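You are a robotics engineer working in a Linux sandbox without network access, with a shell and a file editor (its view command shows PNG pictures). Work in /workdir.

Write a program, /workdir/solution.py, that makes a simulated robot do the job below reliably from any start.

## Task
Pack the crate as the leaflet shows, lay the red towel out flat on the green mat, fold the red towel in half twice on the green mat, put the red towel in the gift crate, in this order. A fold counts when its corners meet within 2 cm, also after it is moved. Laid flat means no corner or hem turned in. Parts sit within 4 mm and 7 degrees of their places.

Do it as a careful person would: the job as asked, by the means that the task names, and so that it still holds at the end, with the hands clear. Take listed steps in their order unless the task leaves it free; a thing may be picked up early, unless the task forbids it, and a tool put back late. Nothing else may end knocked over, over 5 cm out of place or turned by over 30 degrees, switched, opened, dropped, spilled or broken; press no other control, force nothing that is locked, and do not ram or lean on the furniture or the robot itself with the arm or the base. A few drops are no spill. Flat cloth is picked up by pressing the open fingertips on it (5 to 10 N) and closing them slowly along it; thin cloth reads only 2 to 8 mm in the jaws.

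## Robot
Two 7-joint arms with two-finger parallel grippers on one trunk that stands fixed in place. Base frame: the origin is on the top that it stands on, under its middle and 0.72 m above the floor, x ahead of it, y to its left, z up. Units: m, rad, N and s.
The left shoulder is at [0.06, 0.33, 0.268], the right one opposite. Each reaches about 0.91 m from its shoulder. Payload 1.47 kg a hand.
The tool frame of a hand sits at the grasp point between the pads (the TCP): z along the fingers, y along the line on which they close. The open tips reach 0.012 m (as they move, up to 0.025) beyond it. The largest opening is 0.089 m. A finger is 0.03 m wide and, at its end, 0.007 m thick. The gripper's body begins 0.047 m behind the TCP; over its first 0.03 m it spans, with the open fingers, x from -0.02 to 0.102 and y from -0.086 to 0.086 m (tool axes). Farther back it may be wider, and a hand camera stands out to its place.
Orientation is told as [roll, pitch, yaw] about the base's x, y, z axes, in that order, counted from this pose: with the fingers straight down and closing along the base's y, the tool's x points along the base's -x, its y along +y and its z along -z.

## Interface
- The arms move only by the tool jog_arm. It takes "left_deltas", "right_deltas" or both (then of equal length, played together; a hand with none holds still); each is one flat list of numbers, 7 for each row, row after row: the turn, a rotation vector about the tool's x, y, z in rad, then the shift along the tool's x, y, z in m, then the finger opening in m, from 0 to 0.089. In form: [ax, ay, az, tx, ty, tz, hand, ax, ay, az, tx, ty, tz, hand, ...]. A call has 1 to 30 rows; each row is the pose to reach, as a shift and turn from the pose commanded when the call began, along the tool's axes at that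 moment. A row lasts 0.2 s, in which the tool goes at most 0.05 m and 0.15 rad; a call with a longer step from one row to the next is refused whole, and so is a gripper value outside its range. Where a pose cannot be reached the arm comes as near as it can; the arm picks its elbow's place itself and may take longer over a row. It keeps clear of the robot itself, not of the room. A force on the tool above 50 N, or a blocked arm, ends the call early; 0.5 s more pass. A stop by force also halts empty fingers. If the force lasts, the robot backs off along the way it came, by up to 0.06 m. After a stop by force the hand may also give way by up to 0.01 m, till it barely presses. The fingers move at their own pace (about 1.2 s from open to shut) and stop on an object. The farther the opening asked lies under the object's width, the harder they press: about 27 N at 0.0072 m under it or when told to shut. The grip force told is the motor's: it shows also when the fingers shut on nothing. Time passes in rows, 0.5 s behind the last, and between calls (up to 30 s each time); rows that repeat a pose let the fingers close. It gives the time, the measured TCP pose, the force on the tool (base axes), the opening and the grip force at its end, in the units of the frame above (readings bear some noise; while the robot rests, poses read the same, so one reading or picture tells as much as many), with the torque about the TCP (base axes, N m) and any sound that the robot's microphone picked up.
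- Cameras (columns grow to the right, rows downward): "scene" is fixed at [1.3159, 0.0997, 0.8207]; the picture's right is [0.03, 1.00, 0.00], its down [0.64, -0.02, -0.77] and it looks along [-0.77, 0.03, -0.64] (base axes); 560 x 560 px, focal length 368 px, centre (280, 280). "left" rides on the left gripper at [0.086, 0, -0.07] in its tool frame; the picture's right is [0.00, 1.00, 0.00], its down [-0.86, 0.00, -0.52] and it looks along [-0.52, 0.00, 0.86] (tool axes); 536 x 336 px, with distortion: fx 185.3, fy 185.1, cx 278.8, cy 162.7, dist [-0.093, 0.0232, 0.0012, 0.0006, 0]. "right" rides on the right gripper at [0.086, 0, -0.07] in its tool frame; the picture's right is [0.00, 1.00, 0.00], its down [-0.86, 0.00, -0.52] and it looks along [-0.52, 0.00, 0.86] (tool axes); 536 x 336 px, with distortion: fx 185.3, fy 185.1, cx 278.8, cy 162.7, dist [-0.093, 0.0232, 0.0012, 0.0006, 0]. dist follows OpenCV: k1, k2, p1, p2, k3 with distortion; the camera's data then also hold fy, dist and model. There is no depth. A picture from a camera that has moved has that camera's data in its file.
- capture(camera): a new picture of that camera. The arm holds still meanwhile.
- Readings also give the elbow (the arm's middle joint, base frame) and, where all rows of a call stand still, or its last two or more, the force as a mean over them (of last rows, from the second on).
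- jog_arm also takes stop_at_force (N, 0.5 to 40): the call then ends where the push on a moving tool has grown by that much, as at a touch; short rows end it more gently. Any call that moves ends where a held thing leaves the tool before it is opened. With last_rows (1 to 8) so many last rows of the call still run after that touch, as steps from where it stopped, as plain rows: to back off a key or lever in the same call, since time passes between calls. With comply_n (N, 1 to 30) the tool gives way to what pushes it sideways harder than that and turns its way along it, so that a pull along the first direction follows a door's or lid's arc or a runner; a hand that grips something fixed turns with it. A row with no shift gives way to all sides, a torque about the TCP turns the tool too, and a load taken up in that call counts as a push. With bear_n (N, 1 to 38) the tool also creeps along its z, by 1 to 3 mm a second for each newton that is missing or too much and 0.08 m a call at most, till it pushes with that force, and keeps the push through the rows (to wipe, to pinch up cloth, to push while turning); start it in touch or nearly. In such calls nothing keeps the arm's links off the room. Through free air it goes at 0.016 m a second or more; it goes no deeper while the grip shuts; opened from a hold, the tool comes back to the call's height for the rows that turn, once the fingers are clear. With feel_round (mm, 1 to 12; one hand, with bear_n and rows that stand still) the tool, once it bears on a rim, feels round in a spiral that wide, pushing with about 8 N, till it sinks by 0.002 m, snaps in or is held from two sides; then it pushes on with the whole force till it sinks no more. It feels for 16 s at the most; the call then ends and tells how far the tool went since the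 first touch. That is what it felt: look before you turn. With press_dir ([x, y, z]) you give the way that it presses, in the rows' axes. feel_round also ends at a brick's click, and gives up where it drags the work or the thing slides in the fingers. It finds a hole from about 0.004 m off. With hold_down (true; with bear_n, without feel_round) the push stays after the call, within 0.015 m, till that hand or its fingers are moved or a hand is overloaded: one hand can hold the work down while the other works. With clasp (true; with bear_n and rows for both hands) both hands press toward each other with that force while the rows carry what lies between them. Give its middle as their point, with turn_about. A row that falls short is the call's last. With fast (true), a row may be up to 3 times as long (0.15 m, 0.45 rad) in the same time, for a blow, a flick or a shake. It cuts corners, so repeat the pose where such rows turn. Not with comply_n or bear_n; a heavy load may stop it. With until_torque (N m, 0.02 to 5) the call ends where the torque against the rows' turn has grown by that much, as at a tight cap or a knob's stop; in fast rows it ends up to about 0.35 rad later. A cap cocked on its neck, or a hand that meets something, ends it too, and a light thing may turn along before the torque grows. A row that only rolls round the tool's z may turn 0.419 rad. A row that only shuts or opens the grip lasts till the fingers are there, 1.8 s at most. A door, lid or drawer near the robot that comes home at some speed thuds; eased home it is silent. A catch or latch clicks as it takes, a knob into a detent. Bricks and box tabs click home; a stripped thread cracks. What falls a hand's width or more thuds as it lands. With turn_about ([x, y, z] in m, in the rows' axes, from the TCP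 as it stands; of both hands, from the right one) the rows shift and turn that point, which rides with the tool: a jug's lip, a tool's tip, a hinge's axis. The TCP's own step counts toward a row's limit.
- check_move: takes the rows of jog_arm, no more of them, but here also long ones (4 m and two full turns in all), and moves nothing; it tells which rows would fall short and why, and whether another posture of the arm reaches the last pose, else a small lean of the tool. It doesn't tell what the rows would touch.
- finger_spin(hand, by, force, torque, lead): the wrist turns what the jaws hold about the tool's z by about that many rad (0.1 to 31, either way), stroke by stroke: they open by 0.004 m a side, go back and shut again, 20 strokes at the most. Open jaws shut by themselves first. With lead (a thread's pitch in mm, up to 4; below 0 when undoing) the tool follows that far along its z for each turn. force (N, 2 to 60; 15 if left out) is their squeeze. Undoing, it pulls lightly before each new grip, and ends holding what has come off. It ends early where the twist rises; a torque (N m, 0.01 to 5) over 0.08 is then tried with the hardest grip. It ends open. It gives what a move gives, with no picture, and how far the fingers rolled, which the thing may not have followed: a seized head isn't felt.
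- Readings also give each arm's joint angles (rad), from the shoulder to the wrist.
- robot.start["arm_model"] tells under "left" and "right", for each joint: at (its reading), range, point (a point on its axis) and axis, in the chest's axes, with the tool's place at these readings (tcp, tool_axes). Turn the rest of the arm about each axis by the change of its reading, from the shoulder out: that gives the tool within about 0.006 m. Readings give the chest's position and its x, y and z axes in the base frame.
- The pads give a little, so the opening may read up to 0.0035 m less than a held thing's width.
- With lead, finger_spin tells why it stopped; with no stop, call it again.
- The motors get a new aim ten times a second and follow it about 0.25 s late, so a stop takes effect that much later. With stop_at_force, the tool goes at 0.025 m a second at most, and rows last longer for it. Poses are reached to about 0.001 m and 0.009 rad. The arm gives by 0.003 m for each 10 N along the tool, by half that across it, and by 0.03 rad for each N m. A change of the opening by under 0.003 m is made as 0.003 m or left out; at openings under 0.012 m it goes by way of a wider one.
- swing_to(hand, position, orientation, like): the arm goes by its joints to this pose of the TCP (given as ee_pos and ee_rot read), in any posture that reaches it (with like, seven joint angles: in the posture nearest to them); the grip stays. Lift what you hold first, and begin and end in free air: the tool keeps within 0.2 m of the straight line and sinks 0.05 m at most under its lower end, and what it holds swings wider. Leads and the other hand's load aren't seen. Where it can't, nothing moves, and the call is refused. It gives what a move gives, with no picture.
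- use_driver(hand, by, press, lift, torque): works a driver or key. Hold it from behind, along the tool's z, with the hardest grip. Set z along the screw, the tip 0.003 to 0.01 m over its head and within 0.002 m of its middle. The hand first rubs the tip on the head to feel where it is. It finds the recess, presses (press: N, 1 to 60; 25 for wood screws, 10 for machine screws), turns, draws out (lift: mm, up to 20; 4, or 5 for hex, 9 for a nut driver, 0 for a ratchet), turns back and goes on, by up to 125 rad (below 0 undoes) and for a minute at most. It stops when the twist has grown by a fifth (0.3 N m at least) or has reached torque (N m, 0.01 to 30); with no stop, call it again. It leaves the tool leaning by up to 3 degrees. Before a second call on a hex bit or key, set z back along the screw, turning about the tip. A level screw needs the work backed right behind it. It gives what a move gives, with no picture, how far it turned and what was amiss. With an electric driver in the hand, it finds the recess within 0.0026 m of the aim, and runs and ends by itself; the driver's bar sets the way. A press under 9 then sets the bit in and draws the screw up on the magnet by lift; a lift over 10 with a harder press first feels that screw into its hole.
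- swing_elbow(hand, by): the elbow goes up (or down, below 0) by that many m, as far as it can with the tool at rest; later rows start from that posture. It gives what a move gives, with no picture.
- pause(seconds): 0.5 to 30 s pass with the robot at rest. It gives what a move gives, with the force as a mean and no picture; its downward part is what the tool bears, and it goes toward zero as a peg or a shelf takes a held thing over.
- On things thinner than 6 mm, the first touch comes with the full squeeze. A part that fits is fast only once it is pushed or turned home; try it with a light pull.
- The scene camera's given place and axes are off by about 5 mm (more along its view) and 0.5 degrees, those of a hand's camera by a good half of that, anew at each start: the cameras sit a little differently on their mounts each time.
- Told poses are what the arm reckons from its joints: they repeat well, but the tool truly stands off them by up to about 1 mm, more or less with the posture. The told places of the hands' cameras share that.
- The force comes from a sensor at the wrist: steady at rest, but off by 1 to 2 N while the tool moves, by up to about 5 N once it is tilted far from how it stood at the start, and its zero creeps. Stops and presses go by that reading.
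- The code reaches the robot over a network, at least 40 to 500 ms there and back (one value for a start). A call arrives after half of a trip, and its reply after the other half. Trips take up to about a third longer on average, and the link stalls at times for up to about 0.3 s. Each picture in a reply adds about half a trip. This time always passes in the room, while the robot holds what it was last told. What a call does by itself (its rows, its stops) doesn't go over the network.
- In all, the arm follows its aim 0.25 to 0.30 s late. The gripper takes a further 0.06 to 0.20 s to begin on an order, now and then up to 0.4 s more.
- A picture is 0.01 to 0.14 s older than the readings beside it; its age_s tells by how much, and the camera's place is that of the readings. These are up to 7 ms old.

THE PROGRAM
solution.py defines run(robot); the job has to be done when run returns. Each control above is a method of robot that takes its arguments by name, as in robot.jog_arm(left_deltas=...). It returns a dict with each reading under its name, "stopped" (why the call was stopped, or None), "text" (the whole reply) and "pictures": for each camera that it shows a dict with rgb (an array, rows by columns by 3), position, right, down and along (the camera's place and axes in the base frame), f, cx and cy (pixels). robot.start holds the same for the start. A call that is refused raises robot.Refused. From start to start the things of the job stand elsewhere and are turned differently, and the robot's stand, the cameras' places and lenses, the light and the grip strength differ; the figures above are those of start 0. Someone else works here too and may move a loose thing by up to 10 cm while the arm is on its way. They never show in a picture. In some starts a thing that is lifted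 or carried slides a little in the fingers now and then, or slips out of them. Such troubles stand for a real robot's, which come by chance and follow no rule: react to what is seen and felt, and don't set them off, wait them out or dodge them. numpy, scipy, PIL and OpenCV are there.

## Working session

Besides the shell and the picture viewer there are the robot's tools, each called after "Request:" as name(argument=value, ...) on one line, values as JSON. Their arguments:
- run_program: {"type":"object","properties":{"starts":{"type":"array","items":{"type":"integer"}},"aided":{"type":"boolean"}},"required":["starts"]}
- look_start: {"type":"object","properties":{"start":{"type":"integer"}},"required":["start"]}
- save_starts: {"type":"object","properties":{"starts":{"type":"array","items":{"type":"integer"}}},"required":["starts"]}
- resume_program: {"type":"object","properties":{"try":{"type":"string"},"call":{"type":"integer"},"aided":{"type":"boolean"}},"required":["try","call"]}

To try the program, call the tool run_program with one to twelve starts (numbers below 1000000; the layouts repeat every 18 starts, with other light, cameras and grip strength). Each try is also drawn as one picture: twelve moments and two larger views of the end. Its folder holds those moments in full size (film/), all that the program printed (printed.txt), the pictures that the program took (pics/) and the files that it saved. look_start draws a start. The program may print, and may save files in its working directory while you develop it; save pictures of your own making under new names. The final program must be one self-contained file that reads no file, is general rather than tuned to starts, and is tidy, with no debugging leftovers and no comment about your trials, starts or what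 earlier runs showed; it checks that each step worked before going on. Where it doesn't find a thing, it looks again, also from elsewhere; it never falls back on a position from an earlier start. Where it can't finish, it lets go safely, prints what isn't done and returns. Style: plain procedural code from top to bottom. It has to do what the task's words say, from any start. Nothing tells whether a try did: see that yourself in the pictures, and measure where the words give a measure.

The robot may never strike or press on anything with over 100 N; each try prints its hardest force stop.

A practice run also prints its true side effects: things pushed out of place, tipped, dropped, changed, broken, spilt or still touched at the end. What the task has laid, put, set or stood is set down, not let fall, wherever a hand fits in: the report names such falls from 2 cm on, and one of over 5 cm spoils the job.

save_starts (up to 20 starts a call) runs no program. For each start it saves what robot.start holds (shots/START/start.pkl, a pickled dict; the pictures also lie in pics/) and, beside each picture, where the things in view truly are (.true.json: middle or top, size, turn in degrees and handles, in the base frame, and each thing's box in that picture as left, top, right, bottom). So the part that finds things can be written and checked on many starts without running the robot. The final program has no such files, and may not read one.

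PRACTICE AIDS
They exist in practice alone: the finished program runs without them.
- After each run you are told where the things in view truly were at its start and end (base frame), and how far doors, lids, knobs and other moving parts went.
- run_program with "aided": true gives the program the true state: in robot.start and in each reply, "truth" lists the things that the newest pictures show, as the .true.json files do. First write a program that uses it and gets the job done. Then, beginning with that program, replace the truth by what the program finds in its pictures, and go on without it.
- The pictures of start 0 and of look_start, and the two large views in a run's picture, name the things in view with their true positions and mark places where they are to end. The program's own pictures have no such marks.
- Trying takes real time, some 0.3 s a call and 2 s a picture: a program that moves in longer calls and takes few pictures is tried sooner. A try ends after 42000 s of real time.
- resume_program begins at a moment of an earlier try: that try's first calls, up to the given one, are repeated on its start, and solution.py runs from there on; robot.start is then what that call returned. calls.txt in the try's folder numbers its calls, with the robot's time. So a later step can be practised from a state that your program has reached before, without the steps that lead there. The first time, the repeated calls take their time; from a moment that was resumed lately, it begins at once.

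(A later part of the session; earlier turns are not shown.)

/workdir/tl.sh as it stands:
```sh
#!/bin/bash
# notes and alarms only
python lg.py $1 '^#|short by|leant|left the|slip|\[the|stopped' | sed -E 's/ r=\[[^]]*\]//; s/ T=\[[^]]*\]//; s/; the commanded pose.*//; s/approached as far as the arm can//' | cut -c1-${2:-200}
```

```bash
cd /workdir; cat src/d_pack.py; cat runs/025_start1/solution.py
```

```text
# ---------------------------------------------------------------- looking round

LOOK_HEIGHT, CARRY_HEIGHT = 0.34, 0.19


def look_round(bearings):
    pictures = []
    for hand, angles in bearings.items():
        for bearing in np.radians(angles):
            place = at_height(shoulder(hand) + 0.4 * along(bearing), LOOK_HEIGHT)
            travel(hand, place, tool_axes(bearing + np.pi, 0.6 * along(bearing)), LOOK_HEIGHT, OPEN)
            pictures.append(look(hand))
    return pictures


def park(hand):
    bearing = np.radians(75 if hand == "left" else -15)
    travel(hand, at_height(shoulder(hand) + 0.33 * along(bearing), SAFE_HEIGHT),
           tool_axes(bearing + np.pi), SAFE_HEIGHT)


def stand_by(hand):
    """Waits beside the mat, past the leaflet, from where the hand can go down on a straight way."""
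    bearing = heading(at_height(state["mat"], 0) - shoulder(hand)) + (0.4 if hand == "left" else -0.4)
    place = at_height(shoulder(hand) + 0.5 * along(bearing), SAFE_HEIGHT)
    travel(hand, place, tool_axes(bearing + np.pi), min(aim(hand)[0][2] + 0.1, SAFE_HEIGHT))


def views_round(hand, place, z, height):
    """Pictures of a place from its four sides, as far as the arm reaches them."""
    yaws = sorted(place[2] + np.pi / 2 * np.arange(4),
                  key=lambda yaw: (yaw - heading(at_height(place, 0) - shoulder(hand))) % (2 * np.pi))
    pictures = []
    for yaw, eye_z, aside in zip(yaws, z + np.array([0.0, 0.03, -0.02, 0.01]), (0.05, -0.05, 0.05, -0.05)):
        view = viewpoint(at_height(place, eye_z) + aside * along(yaw + np.pi / 2), yaw, 0.35)
        if wrist_turn(hand, view[0], yaw) < 2.7 and can_reach(hand, *view):
            travel(hand, *view, height, OPEN)
            pictures.append(look(hand))
    return pictures


def survey(start):
    """Looks over the table with both hands, finds the mat, and gives the pictures."""
    pictures = [prepared(start["pictures"][hand], hand) for hand in HANDS]
    pictures += look_round({"right": [20]})
    park("right")
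    pictures += look_round({"left": [-30, 15, 60, 105]})
    mat = spot_mat(pictures)
    if mat is None:
        raise Trouble("the green mat was not found")
    mat[2] += np.pi * (along(mat[2] - np.pi / 2)[:2] @ mat[:2] < 0)
    state["mat"] = mat
    return balance_colours(pictures)


def measure_crate(hand, guess):
    """Finds which way round the crate stands and, on its edges, how the hand's camera sits."""
    pictures = views_round(hand, guess, 0.25, 0.15)
    outline = crate_outline()
    guesses = [shifted(guess, 0, y, yaw) for yaw in (0, np.pi) for y in (-0.012, 0, 0.012)]
    place = best_fit(pictures[:1], outline, "wood", guesses, (9, 5, 3, 2))[0]
    place = fit(pictures, outline, "wood", place, (9, 7))[0]
    place = fit(pictures, outline, "wood", place, (8, 6, 4), calibrate=True)[0]
    place = best_fit(pictures, outline, "wood", [place, shifted(place, 0, 0, np.pi)], (2, 1.5))[0]
    place, share = fit(pictures, outline, "wood", place, (3, 2, 1.5), calibrate=True)
    note("crate", place, share, state["mount"][hand] * 1e3, len(pictures))
    if share < 0.6:
        raise Trouble("the crate was not found")
    state["crate"] = place


# ---------------------------------------------------------------- boards

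GRIP_DEPTH = 0.002      # of the grasp point under a board's top edge
PLAY = 0.00075          # of a board in its slot, to each side


def grip_offset(name):
    """How far from a board's middle it is taken, so that its near end stays in the camera's view."""
    return max(0.0, BOARDS[name][1] / 2 - 0.092)


def refine_board(pictures, name, guess):
    guesses = [shifted(guess, x, 0) for x in (0, -0.01, 0.01)]
    place, share = best_fit(pictures, board_outline(name, RACK_TOP), BOARDS[name][0], guesses, (7, 4, 2.5, 1.5))
    note(name, place, share)
    return place


def measure_boards(hand, guess):
    """Looks at the rack from close by. Each place's yaw points to the short dividers' notches."""
    pictures = views_round(hand, guess, 0.26, CARRY_HEIGHT)
    area = (guess, 0.25)
    long = refine_board(pictures, "long divider", spot_boards(pictures, "long divider", area)[0])
    shorts = [refine_board(pictures, "first short divider", place)
              for place in spot_boards(pictures, "first short divider", area, [long[2]], 2)]
    for place in shorts:
        notch = [np.array([[at_height(shifted(place, x, 0), z) for z in (0.012, 0.018, 0.024)]])
                 for x in (0.034, -0.034)]
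        ahead, behind = (sum(sample(contrast(picture, "yellow"), project(picture, points)).sum()
                             for picture in pictures) for points in notch)
        note("notch", ahead, behind)
        place[2] += np.pi * (ahead > behind)
    middle = np.r_[np.mean(shorts, 0)[:2], shorts[0][2]]
    greeting = refine_board(pictures, "greeting board", shifted(middle, 0.11, 0, np.pi / 2))
    state["places"].update(zip(BOARDS, (long, *shorts, greeting)))


def place_in_crate(name):
    return shifted(state["crate"], *PLACES[name])


def follow_crate(hand):
    """Measures the crate from where the hand is; if it has been moved, finds it again from above."""
    picture = look(hand)
    place, share = fit([picture], crate_outline(), "wood", state["crate"], (7, 5, 3, 2, 1.5))
    note("crate", place * 1e3, round(share, 2))
    if share > 0.5:
        state["crate"] = place
        return picture
    raise Trouble("the crate was lost")


def board_yaws(hand, name):
    """The yaws for taking a board and for putting it in that turn the wrist least."""
    source, goal = state["places"][name], place_in_crate(name)
    pairs = [(source[2] + a, goal[2] + b) for a in (0, np.pi) for b in (0, np.pi) if a == b or "short" not in name]
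    return min(pairs, key=lambda pair: max(wrist_turn(hand, at_height(place, 0), yaw)
                                           for place, yaw in zip((source, goal), pair)))


def take_board(hand, name, yaw):
    colour, _, height = BOARDS[name]
    top, place = RACK_TOP + height, state["places"][name]
    travel(hand, at_height(place, top + 0.045) - grip_offset(name) * along(yaw), tool_axes(yaw),
           CARRY_HEIGHT, 0.025)
    place, share = fit([look(hand)], board_outline(name, RACK_TOP), colour, place, (4, 2.5, 1.5))
    note(name, place, share)
    yaw += wrap(place[2] - yaw, np.pi)
    move(hand, at_height(place, top + 0.03) - grip_offset(name) * along(yaw), tool_axes(yaw))
    if descend(hand, top - GRIP_DEPTH, 4.0):
        raise Trouble(f"the fingers met something at the {name}")
    set_fingers(hand, 0.0)


def held_frame(picture):
    """The frame of a held board's top, from the place of its middle along the tool's x."""
    axes = picture["told"][1] @ CAMERA_AXES.T
    place = picture["told"][0] - axes @ CAMERA_AT

    def frame(hold):
        return place + axes @ [hold[0], 0, -GRIP_DEPTH], axes @ DOWN_POSE
    return frame


def grip_pose(place, hold, z):
    """The hand's pose that brings the middle of a held board over a place (x, y, yaw)."""
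    return at_height(place, z) + hold * along(place[2]), tool_axes(place[2])


def entering(gaps, softness):
    """The chance of each end to enter its slot, for a board that is off by (along, across, skew)."""
    ends = np.array([-1, 1])
    lengthwise, across = gaps[..., :1] * ends, np.abs(gaps[..., 1:2] + gaps[..., 2:] * ends)
    return expit((PLAY - lengthwise) / softness) * expit((PLAY - across) / softness)


def slide_in(hand, name, place, hold):
    """Lowers a held board to the crate's floor. Each end that catches tells where its slot is not."""
    _, length, height = BOARDS[name]
    foot = height - GRIP_DEPTH
    slots = state["chance"].normal(size=(500, 3)) * [0.0007, 0.0007, 0.0004 if name in DIVIDERS else 0.0001]
    suits, belief = entering(slots[:, None] - slots, 0.0003).prod(-1), np.ones(len(slots))
    z = aim(hand)[0][2] - 0.006
    for _ in range(25):
        x, y, skew = slots[np.argmax(suits @ belief)]
        play({hand: [(at_height(aim(hand)[0], z + 0.003), aim(hand)[1]),
                     grip_pose(shifted(place, x, y, 2 * skew / length), hold, z + 0.003)]})
        unloaded = wrench(hand)
        descend(hand, FLOOR + foot - 0.004, 1.8, step=0.0015)
        tcp, axes = pose(hand)
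        z = tcp[2]
        off = (tcp + axes @ [hold, 0, foot] - at_height(place, 0)) @ turn(place[2] * UP)
        off[2] = wrap(yaw_and_lean(axes)[0] - place[2]) * length / 2
        if z - foot < FLOOR + 0.012:
            note("IN", name, round(z - foot, 4), off * 1e3)
            return True
        move(hand, aim(hand)[0] - 0.002 * UP, step=0.001)
        push, torque = (wrench(hand) - unloaded) @ axes
        if push[2] < -1.0:
            contact = hold - (foot * push[0] - torque[1]) / push[2]
            caught = contact * np.array([-1, 1]) > -0.27 * length
            belief *= (1 - 0.95 * caught * entering(off - slots, 0.00015)).prod(-1)
            note("foot", round(z - foot, 4), off * 1e3, round(push[2], 1), round(contact, 3))
    return False


def put_board(hand, name, yaw):
    colour, _, height = BOARDS[name]
    hold, z = -grip_offset(name), FLOOR + 0.05 + 0.012 + height - GRIP_DEPTH

    def goal():
        place = place_in_crate(name)
        return np.r_[place[:2], yaw + wrap(place[2] - yaw, np.pi)]

    travel(hand, *grip_pose(goal(), hold, z), CARRY_HEIGHT)
    picture = follow_crate(hand)
    (seen,), share = fit([picture], board_outline(name, -height), colour, [hold], (6, 3, 1.5), held_frame(picture))
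    note("hold", round(seen * 1e3, 2), round(share, 2), [(t["centre"], t["tilt"], t["foot_top_z"]) for t in thing(name.replace("first ", "").replace("second ", ""))], pose(hand)[0])
    hold = seen if name in DIVIDERS else hold
    if not slide_in(hand, name, goal(), hold):
        raise Trouble(f"the {name} did not go in")
    set_fingers(hand, 0.012)
    rise(hand, z)


# ---------------------------------------------------------------- tins

TIN_GRIP_DEPTH = 0.004


def leaning(yaw, lean):
    """Fingers down, tipped toward the camera's side, so that the hand's body stays high."""
    return tool_axes(yaw, -lean * along(yaw))


def tin_grip(hand, name):
    """A yaw and lean that reach a tin and keep the open fingers off its neighbours."""
    place = at_height(state["places"][name], TINS[name][1] - TIN_GRIP_DEPTH)
    others = [at_height(other, place[2]) for key, other in state["places"].items() if key != name]
    out = place - shoulder(hand)

    def cost(grip):
        tips = [place + side * 0.05 * along(grip[0] + np.pi / 2) for side in (-1, 1)]
        room = min([0.075] + [norm(tip - other) for tip in tips for other in others])
        return grip[1] + 0.1 * wrist_turn(hand, place, grip[0]) - 40 * room

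    grips = [(heading(out) + np.pi + aside, lean) for aside in np.radians(np.arange(-90, 91, 15))
             for lean in (0.0, 0.2, 0.4, 0.6) if norm(out[:2]) < 0.7 + 0.27 * lean * np.cos(aside)]
    for yaw, lean in sorted(grips, key=cost)[:12]:
        if can_reach(hand, place, leaning(yaw, lean)):
            return yaw, lean
    raise Trouble(f"the {name} is out of reach")


def take_tin(hand, name):
    colour, height = TINS[name]
    yaw, lean = tin_grip(hand, name)
    axes, place = leaning(yaw, lean), state["places"][name]
    travel(hand, at_height(place, height) - 0.07 * axes[:, 2], axes, CARRY_HEIGHT, OPEN)
    picture = look(hand)
    place, share = fit([picture], tin_outline(name, 0.0), colour, place[:2], (14, 8, 4, 2), round_frame)
    note(name, place, share, yaw, lean, thing(name))
    grip = at_height(place, height - TIN_GRIP_DEPTH)
    move(hand, grip - 0.04 * axes[:, 2], width=0.075)
    if move(hand, grip, step=0.005, stop_at_force=4.0):
        raise Trouble(f"the fingers met something at the {name}")
    set_fingers(hand, TIN_WIDTH - 0.008)
    del state["places"][name]
    return lean


def round_frame(place):
    return at_height(place, 0), np.eye(3)


def put_tin(hand, name, lean):
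    colour, height = TINS[name]
    seated = FLOOR + height - TIN_GRIP_DEPTH
    goal = at_height(place_in_crate(name), seated)
    yaws = sorted(state["crate"][2] + np.pi / 2 * np.arange(4), key=lambda yaw: wrist_turn(hand, goal, yaw))
    yaw = next(yaw for yaw in yaws if can_reach(hand, goal, leaning(yaw, lean)))
    axes = leaning(yaw, lean)
    travel(hand, goal + 0.07 * UP, axes, CARRY_HEIGHT)
    picture = follow_crate(hand)
    tcp = held_frame(picture)(np.zeros(3))[0]
    place, share = fit([picture], tin_outline(name, tcp[2] - GRIP_DEPTH + TIN_GRIP_DEPTH - height), colour, tcp[:2], (6, 3, 2), round_frame)
    note(name, "held", (place - tcp[:2]) * 1e3, share, yaw, thing(name))
    goal = at_height(place_in_crate(name), seated)
    move(hand, goal + 0.06 * UP)
    descend(hand, seated - 0.004, 3.0, step=0.003)
    set_fingers(hand, TIN_WIDTH + 0.006)
    rise(hand, seated + 0.06)
import sys; sys.path.insert(0,'/workdir')
from dev.h import *
def run(robot):
    r=init(robot); h='left'
    P=[prepared(robot.start['pictures'][k],k) for k in HANDS]+look_round({'right':[20]}); park('right')
    P+=look_round({'left':[-30,15,60,105]})
    state['mat']=spot_mat(P); P=balance_colours(P)
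    for n in TINS: state['places'][n]=spot_tin(P,n,((0.5,0.0),0.45))
    measure_crate(h,spot_crate(P))
    name='long divider'; g=spot_boards(P,name)[0]; sh=spot_boards(P,'first short divider',(g,0.2),[g[2]],2)
    measure_boards(h,np.r_[(g[:2]+np.mean(sh,0)[:2])/2,g[2]])
    for name in PLACES:
        if name in BOARDS:
            a,b=board_yaws(h,name); take_board(h,name,a); del state['places'][name]; put_board(h,name,b)
        else: put_tin(h,name,take_tin(h,name))
    views_round(h,state['crate'],0.27,0.2)
    pickle.dump({k:state[k] for k in('crate','mount','gains','mat','places')},open('state.pkl','wb'))
    park(h)
```

```bash
cd /workdir; sed -n 1,300p src/e_towel.py
```

```text
# ---------------------------------------------------------------- seeing the towel

TOWEL = np.array([0.395, 0.275])
PITCH = 0.028           # of the flowers in a row; the rows run along the long hems
MAP_CELL = 0.002


def way(u, v):
    """A level vector: u along the mat toward the robot's left, v across it away from the robot."""
    return u * along(state["mat"][2]) + v * along(state["mat"][2] - np.pi / 2)


def on_mat(u, v, z=0.0):
    return at_height(state["mat"], MAT_TOP + z) + way(u, v)


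def disc(radius):
    return cv2.getStructuringElement(cv2.MORPH_ELLIPSE, (2 * radius + 1,) * 2)


def largest_part(mask):
    parts, count = ndimage.label(mask)
    return parts == 1 + np.argmax(np.bincount(parts.ravel(), minlength=2)[1:])


def cloth_on(picture, points):
    """Which points of a grid with 2 mm between them the towel covers, its white flowers included."""
    hue, saturation, value = np.moveaxis(picture["hsv"], -1, 0)
    red = coloured(picture, "red") & picture["free"]
    pale = (saturation < 0.45) & (value > 0.55) & ~coloured(picture, "green") & picture["free"]
    red, pale = np.moveaxis(sample(np.dstack([red, pale]), project(picture, points)) > 0.5, -1, 0)
    red = cv2.morphologyEx(red.astype(np.uint8), cv2.MORPH_OPEN, disc(1))
    parts, count = ndimage.label(cv2.morphologyEx(pale.astype(np.uint8), cv2.MORPH_OPEN, disc(2)))
    flowers = (np.bincount(parts.ravel()) < 200)[parts]
    cloth = cv2.morphologyEx(red | flowers, cv2.MORPH_CLOSE, disc(5))
    return ndimage.binary_fill_holes(largest_part(cloth & cv2.dilate(red, disc(7))))


def towel_map(aside=0.0):
    """A grid on the table, the towel's part of it and the picture, taken by the left hand from above."""
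    centre = on_mat(0, 0.02)
    eye = at_height(centre, 0.36) + way(aside, 0)
    make_room("left", eye)
    travel("left", *viewpoint(eye, heading(way(0, -1)), 0.2), 0.2, OPEN)
    cells, picture = grid(centre, 0.4, MAP_CELL) + (MAT_TOP + 0.002) * UP, look("left")
    cloth = cloth_on(picture, cells)
    if cloth.sum() * MAP_CELL ** 2 < 0.005:
        raise Trouble("the towel is not in sight")
    note("map", corners())
    return cells, cloth, picture


def right_angles(cells, cloth):
    """The points where the outline is like a flat corner, each with the way into the cloth and its misfit."""
    offsets = grid((0, 0), 0.032, MAP_CELL)
    apart = np.linalg.norm(offsets, axis=-1)
    ways, misfits = [along(angle) for angle in np.radians(np.arange(0, 360, 6))], []
    for inward in ways:
        wedge = expit((offsets @ inward - np.abs(offsets @ np.cross(UP, inward))) / 0.0007)
        weights = (apart < 0.033) / (apart + 0.012)
        wrong = cv2.filter2D(cloth.astype(np.float32), -1, weights * (1 - 2 * wedge)) + (weights * wedge).sum()
        misfits.append(wrong / (weights * wedge).sum())
    least, which = np.min(misfits, 0), np.argmin(misfits, 0)
    tips = (least < 0.35) & (least == ndimage.minimum_filter(least, 21))
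    return [(tip, ways[number], misfit) for tip, number, misfit in zip(cells[tips], which[tips], least[tips])]


def flowers_on(cells, cloth, picture):
    rgb = sample(picture["rgb"], project(picture, cells))
    pale = rgb[..., 1] / (rgb[..., 0] + 10)
    low, high = np.percentile(pale[cloth], [25, 97])
    pale = np.clip((pale - low) / (high - low), 0, 1) * cloth
    blobs = ndimage.gaussian_filter(pale, 2.0) - ndimage.gaussian_filter(pale, 4.0)
    tops = (blobs == ndimage.maximum_filter(blobs, footprint=disc(5))) & (blobs > 0.12)
    weights = np.maximum(blobs, 0)[..., None] ** 2
    sums = cv2.filter2D(np.dstack([cells * weights, weights]), -1, disc(3) * 1.0)[tops]
    return sums[:, :3] / sums[:, 3:]


def row_share(flowers, start, end, across):
    """The share of a line beside which a row of flowers lies open to view, as along an uncovered long hem."""
    spots = (flowers - start) @ np.c_[unit(end - start), across]
    spots = spots[(spots[:, 1] > -0.02) & (spots[:, 1] < 0.055)]
    gaps = spots[None] - spots[:, None]
    linked = (np.abs(np.linalg.norm(gaps, axis=-1) - PITCH) < 0.0025) & (gaps[..., 0] > 0.86 * PITCH)
    beyond = np.arange(0.02, norm(end - start) - 0.02, 0.005)[:, None] - spots[linked.any(1), 0]
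    return ((beyond > 0) & (beyond < PITCH)).any(1).mean()


def height_at(place, pictures):
    """The height at which both pictures show the same pattern, for what the first shows at a place."""
    eye = camera(pictures[0])[0]
    heights = np.arange(0, 0.08, 0.003)
    patch = (grid(place, 0.018, MAP_CELL) + place[2] * UP).reshape(-1, 3)
    patches = eye + (1 - heights / eye[2])[:, None, None] * (patch - eye)
    reds = [sample(cv2.GaussianBlur(coloured(picture, "red") * 1.0, (0, 0), 1.0), project(picture, patches))
            for picture in pictures]
    return heights[np.argmin(((reds[0] - reds[1]) ** 2).sum(1))]


def frame_of(cells, cloth):
    """The middle of the least rectangle round the towel, its axes (near u and v) and its sides."""
    middle, sides, angle = cv2.minAreaRect(cells[cloth][:, :2].astype(np.float32))
    yaw = state["mat"][2] + wrap(np.radians(angle) - state["mat"][2], np.pi / 2)
    axes = np.array([along(yaw), along(yaw - np.pi / 2)])
    spread = cells[cloth] @ axes.T
    low, high = np.percentile(spread, [1.5, 98.5], axis=0)
    return at_height((low + high) / 2 @ axes, MAT_TOP), axes, (high - low) / 0.97


# ---------------------------------------------------------------- taking hold of it

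PRESS = 6.5
RIDGE = 0.013           # how far the fingers close while they press
TIP_DEPTH = 0.018       # of a pinch across a corner, from its tip
NO_LEAN = np.zeros(3)


def tip_length(width):
    """How far the fingertips reach beyond the grasp point at an opening."""
    return np.interp(width, [0.015, 0.03, 0.045, 0.06, 0.075, OPEN], [0.025, 0.0247, 0.0235, 0.0212, 0.0172, 0.012])


def reaching(hand, place, facing, lean=NO_LEAN, level=False):
    """Fingers down with the camera on the side of facing, tipped by lean and as the reach asks.

    With level, the reach does not lift one fingertip above the other.
    """
    out = facing if level else unit(at_height(place - shoulder(hand), 0))
    for more in sorted(np.arange(-1.3, 1.31, 0.05), key=lambda more: abs(more - 0.01)):
        axes = tool_axes(heading(-facing), lean + more * out)
        body = min((place + axes @ [x, y, -0.047])[2] for x, y in ((0, 0.086), (0, -0.086), (0.102, 0)))
        if 0.205 < wrist_reach(hand, place, axes) < (0.71 if level else 0.66) and body > 0.015:
            return axes
    raise Trouble(f"the {hand} hand cannot reach the towel")


def can_pinch(hand, place):
    """Whether a place is in reach, and clear of the crate, the leaflet and the table's edge."""
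    u, v = (place - on_mat(0, 0)) @ np.c_[way(1, 0), way(0, 1)]
    return 0.17 < norm((place - shoulder(hand))[:2]) < 0.72 and -0.25 < u < 0.205 and -0.19 < v < 0.185


def clear_away(hand):
    back_off(hand)
    if hand == "right" and aim(hand)[0][2] < SAFE_HEIGHT - 0.01:
        stand_by(hand)
    else:
        park(hand)


def make_room(hand, place):
    """Sends the other hand away if it is idle and near a place that this one is to go to."""
    other = HANDS[hand == "left"]
    if not holds_cloth(other) and norm((aim(other)[0] - place)[:2]) < 0.27:
        clear_away(other)


def approach(hand, place, axes, width):
    """Goes to a pose low over the mat; from far off, by way of the place past the leaflet."""
    make_room(hand, place)
    if hand == "right" and norm((aim(hand)[0] - on_mat(0, 0))[:2]) > 0.45:
        stand_by(hand)
    travel(hand, place, axes, 0.12, width)


def shut_on_cloth(hand):
    """Fingers that meet a thick fold stop too soon; a second bite holds it firmly."""
    set_fingers(hand, 0.0)
    if grip_force(hand) < 18:
        set_fingers(hand, opening(hand) + 0.005)
        set_fingers(hand, 0.0)


def gather(hand, middle, facing, span, lean=NO_LEAN, slide=NO_LEAN, above=0.045):
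    """Presses the open fingertips on the cloth, slides them by slide to both sides of middle, and closes them."""
    if not can_pinch(hand, middle):
        raise Trouble(f"the {hand} hand cannot reach the towel")
    axes = reaching(hand, at_height(middle, 0.03), facing, lean, level=True)

    def row(width, z, to_go=0.0):
        return at_height(middle - to_go * slide, z) - tip_length(width) * axes[:, 2], axes, width

    approach(hand, *row(span, above, 1.0))
    descend(hand, tip_length(span) + 0.015, 3.0) or descend(hand, tip_length(span) - 0.008, 3.0, step=0.0015)
    steps = [(span, to_go) for to_go in (1.0, 1.0, *np.linspace(1, 0, int(norm(slide) / 0.003) + 1))]
    steps += [(width, 0.0) for width in (*np.linspace(span, RIDGE, int(span / 0.006))[1:], RIDGE)]
    for _ in range(2):
        z = (aim(hand)[0] + tip_length(opening(hand)) * axes[:, 2])[2]
        play({hand: [row(width, z, to_go) for width, to_go in steps]}, bear_n=PRESS)
        steps = [step for step in steps if step[0] < opening(hand) - 0.004]
        if "left the tool" not in (state["now"]["stopped"] or "") or not steps:
            break
    rise(hand, aim(hand)[0][2] + 0.0065)     # the table's drag would hold the fingers back
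    shut_on_cloth(hand)
    rise(hand, aim(hand)[0][2] + 0.01)
    note("gathered", hand, mm(middle), opening(hand), grip_force(hand))


def holds_cloth(hand):
    return state["asked"][hand] == 0 and opening(hand) > 0.0004


def pinch(hand, middle, facing, span, **options):
    for wider in (0.0, 0.012):
        gather(hand, middle, facing, min(span + wider, OPEN), **options)
        if holds_cloth(hand):
            return
    raise Trouble(f"the {hand} hand did not get hold of the towel")


def carry(goals, step=0.03):
    """Moves hands that hold the towel together, in straight lines, to their (place, axes)."""
    count = max(len(line(aim(hand), goal, step)) for hand, goal in goals.items())
    stopped = play({hand: line(aim(hand), goal, count=count) for hand, goal in goals.items()})
    if stopped or not all(map(holds_cloth, goals)):
        raise Trouble("the towel could not be carried on")
    for hand in goals:
        raise_elbow(hand)


def facing_of(hand):
    return -along(yaw_and_lean(aim(hand)[1])[0])


def overhang(axes):
    """How far the lean of a hand takes the cloth in its fingertips off the place under the grasp point."""
    return 0.02 * (axes[:, 2] + UP)


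def held_at(hand):
    return aim(hand)[0] + overhang(aim(hand)[1])


def hold_out(right, direction, length, step=0.03, facings=None):
    """Carries the towel till the right hand holds it at right and the left one that far from there.

    The hands turn with the line between them, unless they are told which way to face.
    """
    twist = turn((heading(direction) - heading(held_at("left") - held_at("right"))) * UP)
    facings, goals = facings or [twist @ facing_of(hand) for hand in HANDS], {}
    for hand, place, facing in zip(HANDS, (right + length * unit(direction), right), facings):
        axes = reaching(hand, place, facing)
        goals[hand] = place - overhang(axes), axes
    carry(goals, step)


def tighten(step=0.01):
    """Draws the hands apart till the towel pulls at them; gives the length of cloth between them."""
    direction = unit(held_at("left") - held_at("right"))
    slack = (force("right") - force("left")) @ direction / 2
    while norm(held_at("left") - held_at("right")) < norm(TOWEL):
        move("left", aim("left")[0] + step * direction)
        if not all(map(holds_cloth, HANDS)):
            break
        if (force("right") - force("left")) @ direction / 2 > slack + 0.9:
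            note("taut", round(norm(held_at("left") - held_at("right")), 3), corners())
            return norm(held_at("left") - held_at("right"))
    raise Trouble("the towel does not hang from both hands")


def let_go(hands=HANDS, width=0.04):
    play({hand: [(*aim(hand), width)] for hand in hands})
    play({hand: line(aim(hand), (aim(hand)[0] - 0.07 * aim(hand)[1][:, 2], aim(hand)[1]), count=3)
          for hand in hands})


def back_off(hand):
    """Takes a hand that leans toward its own base outward, to where it can stand upright."""
    place, axes = aim(hand)
    out = at_height(place - shoulder(hand), 0)
    if norm(out) < 0.26:
        move(hand, at_height(shoulder(hand) + 0.26 * unit(out), max(place[2], 0.12)))


def put_down():
    """Lays whatever the hands still hold of the towel on the mat, and takes the right arm out of the way."""
    lifted = [hand for hand in HANDS if holds_cloth(hand) and aim(hand)[0][2] > 0.09]
    if len(lifted) == 2:
        middle = (aim("left")[0] + aim("right")[0]) / 2
        for place in (on_mat(-0.03, 0.04, max(middle[2], 0.4)), on_mat(-0.05, -0.02, 0.06)):
            shift = place - (aim("left")[0] + aim("right")[0]) / 2
            play({hand: line(aim(hand), (aim(hand)[0] + shift, aim(hand)[1])) for hand in HANDS})
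    for hand in HANDS[::-1]:
        if lifted != [hand] and state["asked"][hand] < 0.03:
            let_go([hand])
    if lifted != ["right"]:
        clear_away("right")
    if lifted != ["left"]:
        back_off("left")
    if len(lifted) == 1:
        drag_out(lifted[0])
    if lifted == ["right"]:
        clear_away("right")


def drag_out(hand):
    """Trails the towel down along the mat with one hand, so that its lowest corner comes to lie free."""
    start, end = ((-0.14, 0.04), (0.15, 0.07)) if hand == "left" else ((-0.05, 0.1), (-0.1, -0.15))
    facing = way(0, 1) if hand == "left" else way(1, 0)
```

```bash
cd /workdir; sed -n 300,580p src/e_towel.py
```

```text
    facing = way(0, 1) if hand == "left" else way(1, 0)
    park(HANDS[hand == "left"])
    rise(hand, 0.48)
    for place in (on_mat(*start, 0.48), on_mat(*start, 0.33), on_mat(*end, 0.05)):
        travel(hand, place, reaching(hand, place, facing), 0.0)
    let_go([hand], 0.06)


# ---------------------------------------------------------------- laying it flat

ROUNDS = 3
HANGING_END = 0.44   # the height at which the right hand takes the end of the hanging towel


def pointing(hand):
    """The way that a hand points when it holds the towel in the air."""
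    return heading(state["hanging"] - shoulder(hand)) - (1.0 if hand == "left" else 0.0)


def level_hand(hand, lean=1.4):
    return tool_axes(pointing(hand) + np.pi, lean * along(pointing(hand)))


def hanging_tips(picture, top):
    """The towel's points that seem to hang farthest from top, taken to lie in the upright plane under it."""
    eye = camera(picture)[0]
    across = np.cross(UP, unit(at_height(top - eye, 0)))
    plane = (top + np.arange(-0.2, 0.2, MAP_CELL)[:, None] * across
             - np.arange(0, 0.65, MAP_CELL)[:, None, None] * UP)
    cloth = cloth_on(picture, plane)
    if cloth.sum() < 200 or plane[cloth][:, 2].max() < eye[2] - 0.05:
        return []
    apart = np.linalg.norm(plane - top, axis=-1) * cloth
    tips = (apart == ndimage.maximum_filter(apart, 11)) & (apart > apart.max() - 0.05)
    return list(plane[tips][np.argsort(-apart[tips])])


def matched_point(pictures, seen):
    """Moves a point along the last picture's line of sight to where all show the same pattern round it."""
    eye = camera(pictures[-1])[0]
    offsets = grid((0, 0), 0.04, MAP_CELL).reshape(-1, 3)
    patch = seen + offsets[:, :1] * np.cross(UP, unit(seen - eye)) + offsets[:, 1:2] * UP
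    scales = np.arange(0.45, 1.55, 0.01)
    patches = eye + scales[:, None, None] * (patch - eye)
    reds = [sample(cv2.GaussianBlur(coloured(picture, "red") * 1.0, (0, 0), 2.5), project(picture, patches))
            for picture in pictures]
    weights = np.exp(-(offsets ** 2).sum(1) / (2 * 0.016 ** 2))
    unlike = sum((red - reds[-1]) ** 2 @ weights for red in reds[:-1])
    return eye + scales[np.argmin(unlike)] * (seen - eye)


def lowest_corner():
    """Lowers the hanging towel till its end is in front of the right hand, and finds that corner."""
    ahead, aside = along(pointing("right")), along(pointing("right") + np.pi / 2)
    view = at_height(state["hanging"], HANGING_END) - 0.17 * ahead
    travel("right", view, level_hand("right"), 0.0, OPEN)
    for _ in range(4):
        tips = hanging_tips(look("right"), pose("left")[0])
        down = min(tips[0][2] - HANGING_END if tips else 0.12, aim("left")[0][2] - HANGING_END - 0.2)
        if down < 0.025:
            break
        carry({"left": (aim("left")[0] - down * UP, aim("left")[1])}, step=0.015)
    top, pictures = pose("left")[0], []
    for side in (-0.05, 0.05, 0.0):
        move("right", view + side * aside)
        pictures.append(look("right"))
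    tips = hanging_tips(pictures[-1], top)
    if not tips:
        raise Trouble("the towel does not hang from the hand")
    return max((matched_point(pictures, tip) for tip in tips), key=lambda tip: norm(tip - top))


def take_lowest():
    """Takes the lowest corner of the towel that the left hand holds up; gives the length between."""
    for _ in range(3):
        state["now"] = state["robot"].pause(seconds=2.0)
        tip = lowest_corner()
        length = norm(pose("left")[0] - tip)
        note("lowest", mm(tip), length, corners())
        if length < 0.28:
            raise Trouble("the towel hangs in a bunch")
        grip = tip + 0.012 * UP
        lean = np.interp(grip[2], [0.33, 0.41, 0.5], [1.1, 1.4, 1.6])     # keeps the wrist above the leaflet
        before = grip - 0.09 * along(pointing("right"))
        move("right", before, level_hand("right", lean))
        move("right", grip, step=0.02)
        shut_on_cloth("right")
        if holds_cloth("right"):
            return length
        move("right", before, width=OPEN)
    raise Trouble("the hanging corner was missed")


def pinch_corner(hand, tip, inward):
    """Takes a corner by its two hems. The left camera looks away from its base, the right one at the cloth."""
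    facing = inward * np.sign(inward @ (tip - shoulder(hand))) if hand == "left" else inward
    pinch(hand, tip + TIP_DEPTH * inward, facing, 0.075, above=0.07)


def times_tried(place):
    return sum(norm((place - tried)[:2]) < 0.015 for tried in state["tried"])


def take_free_corner(cells, cloth, picture):
    """The left hand takes the point of the outline that is most like a corner lying alone on the mat."""
    pictures, middle = [picture, towel_map(0.12)[2]], cells[cloth].mean(0)

    def doubt(corner):
        tip, inward, misfit = corner
        return (height_at(tip + 0.012 * inward, pictures) + 0.07 * misfit - 0.1 * norm(tip - middle)
                + 0.01 * times_tried(tip))

    free = [corner for corner in right_angles(cells, cloth) if can_pinch("left", corner[0] + TIP_DEPTH * corner[1])]
    if not free:
        nearest = min(cells[cv2.erode(cloth.astype(np.uint8), disc(5)) > 0], key=lambda cell: norm(cell - on_mat(0, 0.05)))
        free = [(nearest, unit(middle - on_mat(0, 0.05)), 1.0)]
    tip, inward, _ = min(free, key=doubt)
    state["tried"].append(tip)
    pinch_corner("left", tip, inward)


def lay_down(right, direction, length, drop, last=0.0):
    """Trails the towel, which hangs down by drop, toward the robot, till right is only last away."""
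    back = np.cross(direction, UP)
    for far, z, step in ((drop, drop + 0.1, 0.03), (drop, drop, 0.02), (last + 0.05, last + 0.065, 0.02),
                         (last, 0.038, 0.012)):
        hold_out(at_height(right + far * back, z), direction, length, step)
    note("laid", corners())


def lay_by_diagonal(view):
    """Hangs the towel up by a corner, takes the lowest one too, and lays it down doubled between them.

    The right hand keeps its corner.
    """
    slant = way(0.64, 0.77)
    take_free_corner(*view)
    travel("left", at_height(state["hanging"], 0.87), level_hand("left", 1.55), 0.5)
    length = take_lowest()
    hold_out(on_mat(-0.28, -0.07, 0.38), slant, max(length - 0.07, 0.25), facings=(-slant, slant))
    lay_down(on_mat(-0.125, -0.22), slant, tighten() - 0.022, 0.22)
    let_go(["left"], 0.05)
    back_off("left")


def arms_clear(right, left):
    """Whether the right hand gets to its place without coming under the left arm."""
    arm = at_height(left - shoulder("left"), 0)
    out = at_height(right - shoulder("left"), 0)
    return norm(out - np.clip(out @ arm / (arm @ arm), 0, 1) * arm) > 0.15 and np.cross(out, arm)[2] > 0


def open_hem(cells, cloth, picture):
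    """The ends, right and left, of the best long hem that no other layer covers, and the way across it."""
    flowers, corners_seen = flowers_on(cells, cloth, picture), right_angles(cells, cloth)
    ends = {hand: [end for end in corners_seen if can_pinch(hand, end[0] + TIP_DEPTH * end[1])
                   and times_tried(end[0]) < 2] for hand in HANDS}
    if holds_cloth("right"):
        held = at_height(aim("right")[0], cells[0, 0, 2])
        ends["right"] = [end for end in ends["right"] if norm(end[0] - held) > 0.1] + [(held, way(0.3, 0.95), None)]
    best, least = None, 0.5
    for right, left in product(ends["right"], ends["left"]):
        length, hem = norm(left[0] - right[0]), unit(left[0] - right[0])
        if 0.29 < length < 0.41 and min(right[1] @ hem, -left[1] @ hem) > 0.3 and arms_clear(right[0], left[0]):
            across = np.cross(UP, hem) * np.sign(np.cross(hem, right[1] + left[1])[2])
            share = row_share(flowers, right[0], left[0], across)
            far = ((right[0] + left[0]) / 2 - on_mat(0, 0)) @ way(-0.5, 0.87)
            doubt = 0.7 * (1 - share) + left[2] + (right[2] or 0.13) + 1.5 * max(0, 0.375 - length) - 0.8 * far
            note("pair", mm(right[0]), mm(left[0]), round(share, 2), round(doubt, 2)) if share > 0.5 else 0
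            if share > 0.65 and doubt < least:
                best, least = (right, left, across), doubt
    return best


def lay_by_hem(right, left, across):
    """Hangs the towel up by a long hem and lays it down, which leaves the other long hem flat and free.

    Taken by such a flat hem, it is laid in its place on the mat; else askew, where both hands reach.
    """
    length, hem = norm(left[0] - right[0]), unit(left[0] - right[0])
    flat = length > TOWEL[0] - 0.016 and max(left[2], right[2] or 1.0) < 0.15 and abs(left[1] @ right[1]) < 0.4
    note("hem", mm(right[0]), mm(left[0]), flat)
    state["tried"] += [left[0]]
    if holds_cloth("right") and right[2]:
        let_go(["right"])
    for hand, (tip, inward, misfit), side in (("left", left, -1), ("right", right, 1)):
        if flat:
            pinch(hand, tip + 0.017 * side * hem + 0.014 * across, side * hem, 0.04)
        elif misfit:
            pinch_corner(hand, tip, inward)
    carry({hand: (at_height(aim(hand)[0], 0.2), aim(hand)[1]) for hand in HANDS})
    state["tried"] = []
    if flat:
        hold_out(on_mat(-0.19, -0.02, 0.36), way(0.93, 0.37), length - 0.048)
        length = tighten(0.005) - 0.001
        lay_down(on_mat(-0.008 - length / 2, -0.075), way(1, 0.03), length, 0.258)
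    else:
        hold_out(on_mat(-0.2, -0.06, 0.43), way(0.75, 0.66), length - 0.05)
        lay_down(on_mat(-0.1, -0.215), way(0.93, 0.37), tighten() - 0.01, 0.255, 0.09)
    let_go(width=0.05)
    back_off("left")
    stand_by("right")


def smooth_corner(hand, corner, inward, facing):
    """Strokes a corner's tip outward with the shut fingers and pats it down."""
    axes = reaching(hand, at_height(corner, 0.03), facing)
    lowest = 0.007 * abs(axes[2, 1]) + 0.015 * abs(axes[2, 0])

    def above(depth, gap):
        return at_height(corner + depth * inward, MAT_TOP + lowest + gap) - tip_length(0) * axes[:, 2]

    approach(hand, above(0.13, 0.06), axes, 0.0)
    move(hand, above(0.11, 0.005), step=0.015)
    move(hand, above(0.008, 0.004), step=0.01)
    descend(hand, above(0, -0.008)[2], 3.0, step=0.001)
    move(hand, aim(hand)[0] - 0.06 * axes[:, 2])
    note("smoothed", hand, mm(corner), corners())


def smooth_near_corners(cells, cloth):
    middle, axes, _ = frame_of(cells, cloth)
    far = np.percentile(cells[cloth] @ axes[1], 98.5) + 0.004
    for hand, side in (("left", 1), ("right", -1)):
        corner = middle + side * (TOWEL[0] / 2 - 0.008) * axes[0] + (far - TOWEL[1] - middle @ axes[1]) * axes[1]
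        inward = unit(axes[1] - 0.3 * side * axes[0])
        while norm((corner - shoulder(hand))[:2]) < 0.09:
            corner = corner + 0.002 * inward
        smooth_corner(hand, corner, inward, axes[1])
        back_off(hand)
    stand_by("right")


def corner_gaps(cells, cloth):
    """How much is missing from each corner of the towel's outline: near left, near right, far left, far right."""
    middle, axes, sides = frame_of(cells, cloth)
    gaps = []
    for signs in np.array([[1, -1], [-1, -1], [1, 1], [-1, 1]]):
        out = signs * ((cells[cloth] - middle) @ axes.T) - sides / 2
        out = out[(out > -0.06).all(1)]
        gaps.append((out.max(0).sum() - out.sum(1).max()) / 2 ** 0.5 if len(out) else 1.0)
    return np.array(gaps)


def spread_out(cells, cloth, short):
    """Whether the towel lies on the mat as a rectangle that lacks no more than short of its length and width."""
    middle, _, sides = frame_of(cells, cloth)
    full = cloth.sum() * MAP_CELL ** 2 / sides.prod()
    if full > 0.9: note("spread", mm(middle), sides, round(full, 3), corner_gaps(cells, cloth))
    extent = np.abs((cells[cloth] - on_mat(0, 0)) @ np.c_[way(1, 0), way(0, 1)]).max(0)
    return (sides > TOWEL - short).all() and full > 0.95 and (extent < np.array(MAT_SIZE) / 2 + 0.015).all()


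def lay_out():
    """Goes on spreading the towel till it lies flat; gives its map."""
    smoothed, troubled = 0, False
    for _ in range(ROUNDS):
        try:
            if troubled:
                put_down()
            troubled, held = False, holds_cloth("right")
            view = cells, cloth, _ = towel_map(0.03 if held else 0.0)
            if not held and spread_out(cells, cloth, np.array([0.02, 0.04])):
                if spread_out(cells, cloth, 0.018) and corner_gaps(cells, cloth).max() < 0.011:
                    return cells, cloth
                if smoothed < 2:
                    smoothed += 1
                    smooth_near_corners(cells, cloth)
                    continue
            smoothed, hem = 0, open_hem(*view)
            if hem:
                lay_by_hem(*hem)
            elif held:
                put_down()
            else:
                lay_by_diagonal(view)
        except Trouble as trouble:
            print("Once more:", trouble)
            note("TROUBLE", trouble, corners())
            troubled = True
    raise Trouble("the towel could not be laid flat")
```

View /workdir/start0/pics/000_scene.png

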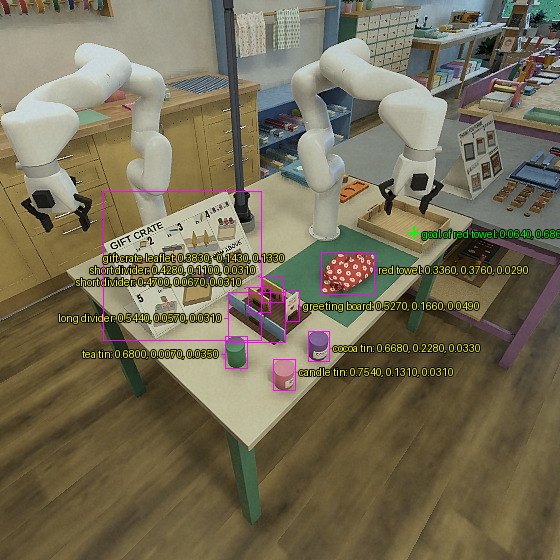

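```bash
cd /workdir; ls runs | tail -20; cat tt.sh; ls viz | head -50; grep '^#' runs/085_start13/log.txt | cut -c1-200; cat runs/085_start13/printed.txt | tail -20
```

```text
074_start4
074_start5
074_start6
074_start8
075_start10
075_start12
075_start13
075_start15
075_start16
075_start9
076_start13
077_start13
078_start13
079_start13
080_start13
081_start13
082_start13
083_start13
084_start13
085_start13
#!/bin/bash
# towel notes only
./tl.sh $1 400 | grep -v "the force on\|# crate\|# mat" | uniq | sed -E 's/^# //; s/^(lowest \S+ [0-9.]{5})[0-9]* /\1 /; s/^([0-9]+) jog_a (t=\S+).* ([lr]) n=.*held thing left.*/\1 \2 \3 left-the-tool/' | cut -c1-${2:-150}
a.png
b.png
m0.png
m1.png
# variant 0.014 0.5 0.0 0.045 0
# dragged ('(-14,148,3) (-11,153,1) (-11,-120,1) (-19,-118,14)', 0.52, 0.017)
# towel ('(-14,148,3) (-11,153,1) (-11,-120,1) (-19,-118,14)', 0.52, 0.017)
# gathered left (-22,16,0) 0.004 27.7
# towel ('(0,126,3) (4,128,1) (3,-96,1) (-4,-93,13)', 0.46, 0.058)
# gathered right (-200,16,0) 0.0024 7.9
# hangs ('(26,-39,40) (39,-35,39) (42,-42,39) (38,-68,46)', 0.11, 0.184)
# map ('(11,9,1) (19,6,1) (21,4,2) (6,1,15)', 0.26, 0.026)
# 20
```

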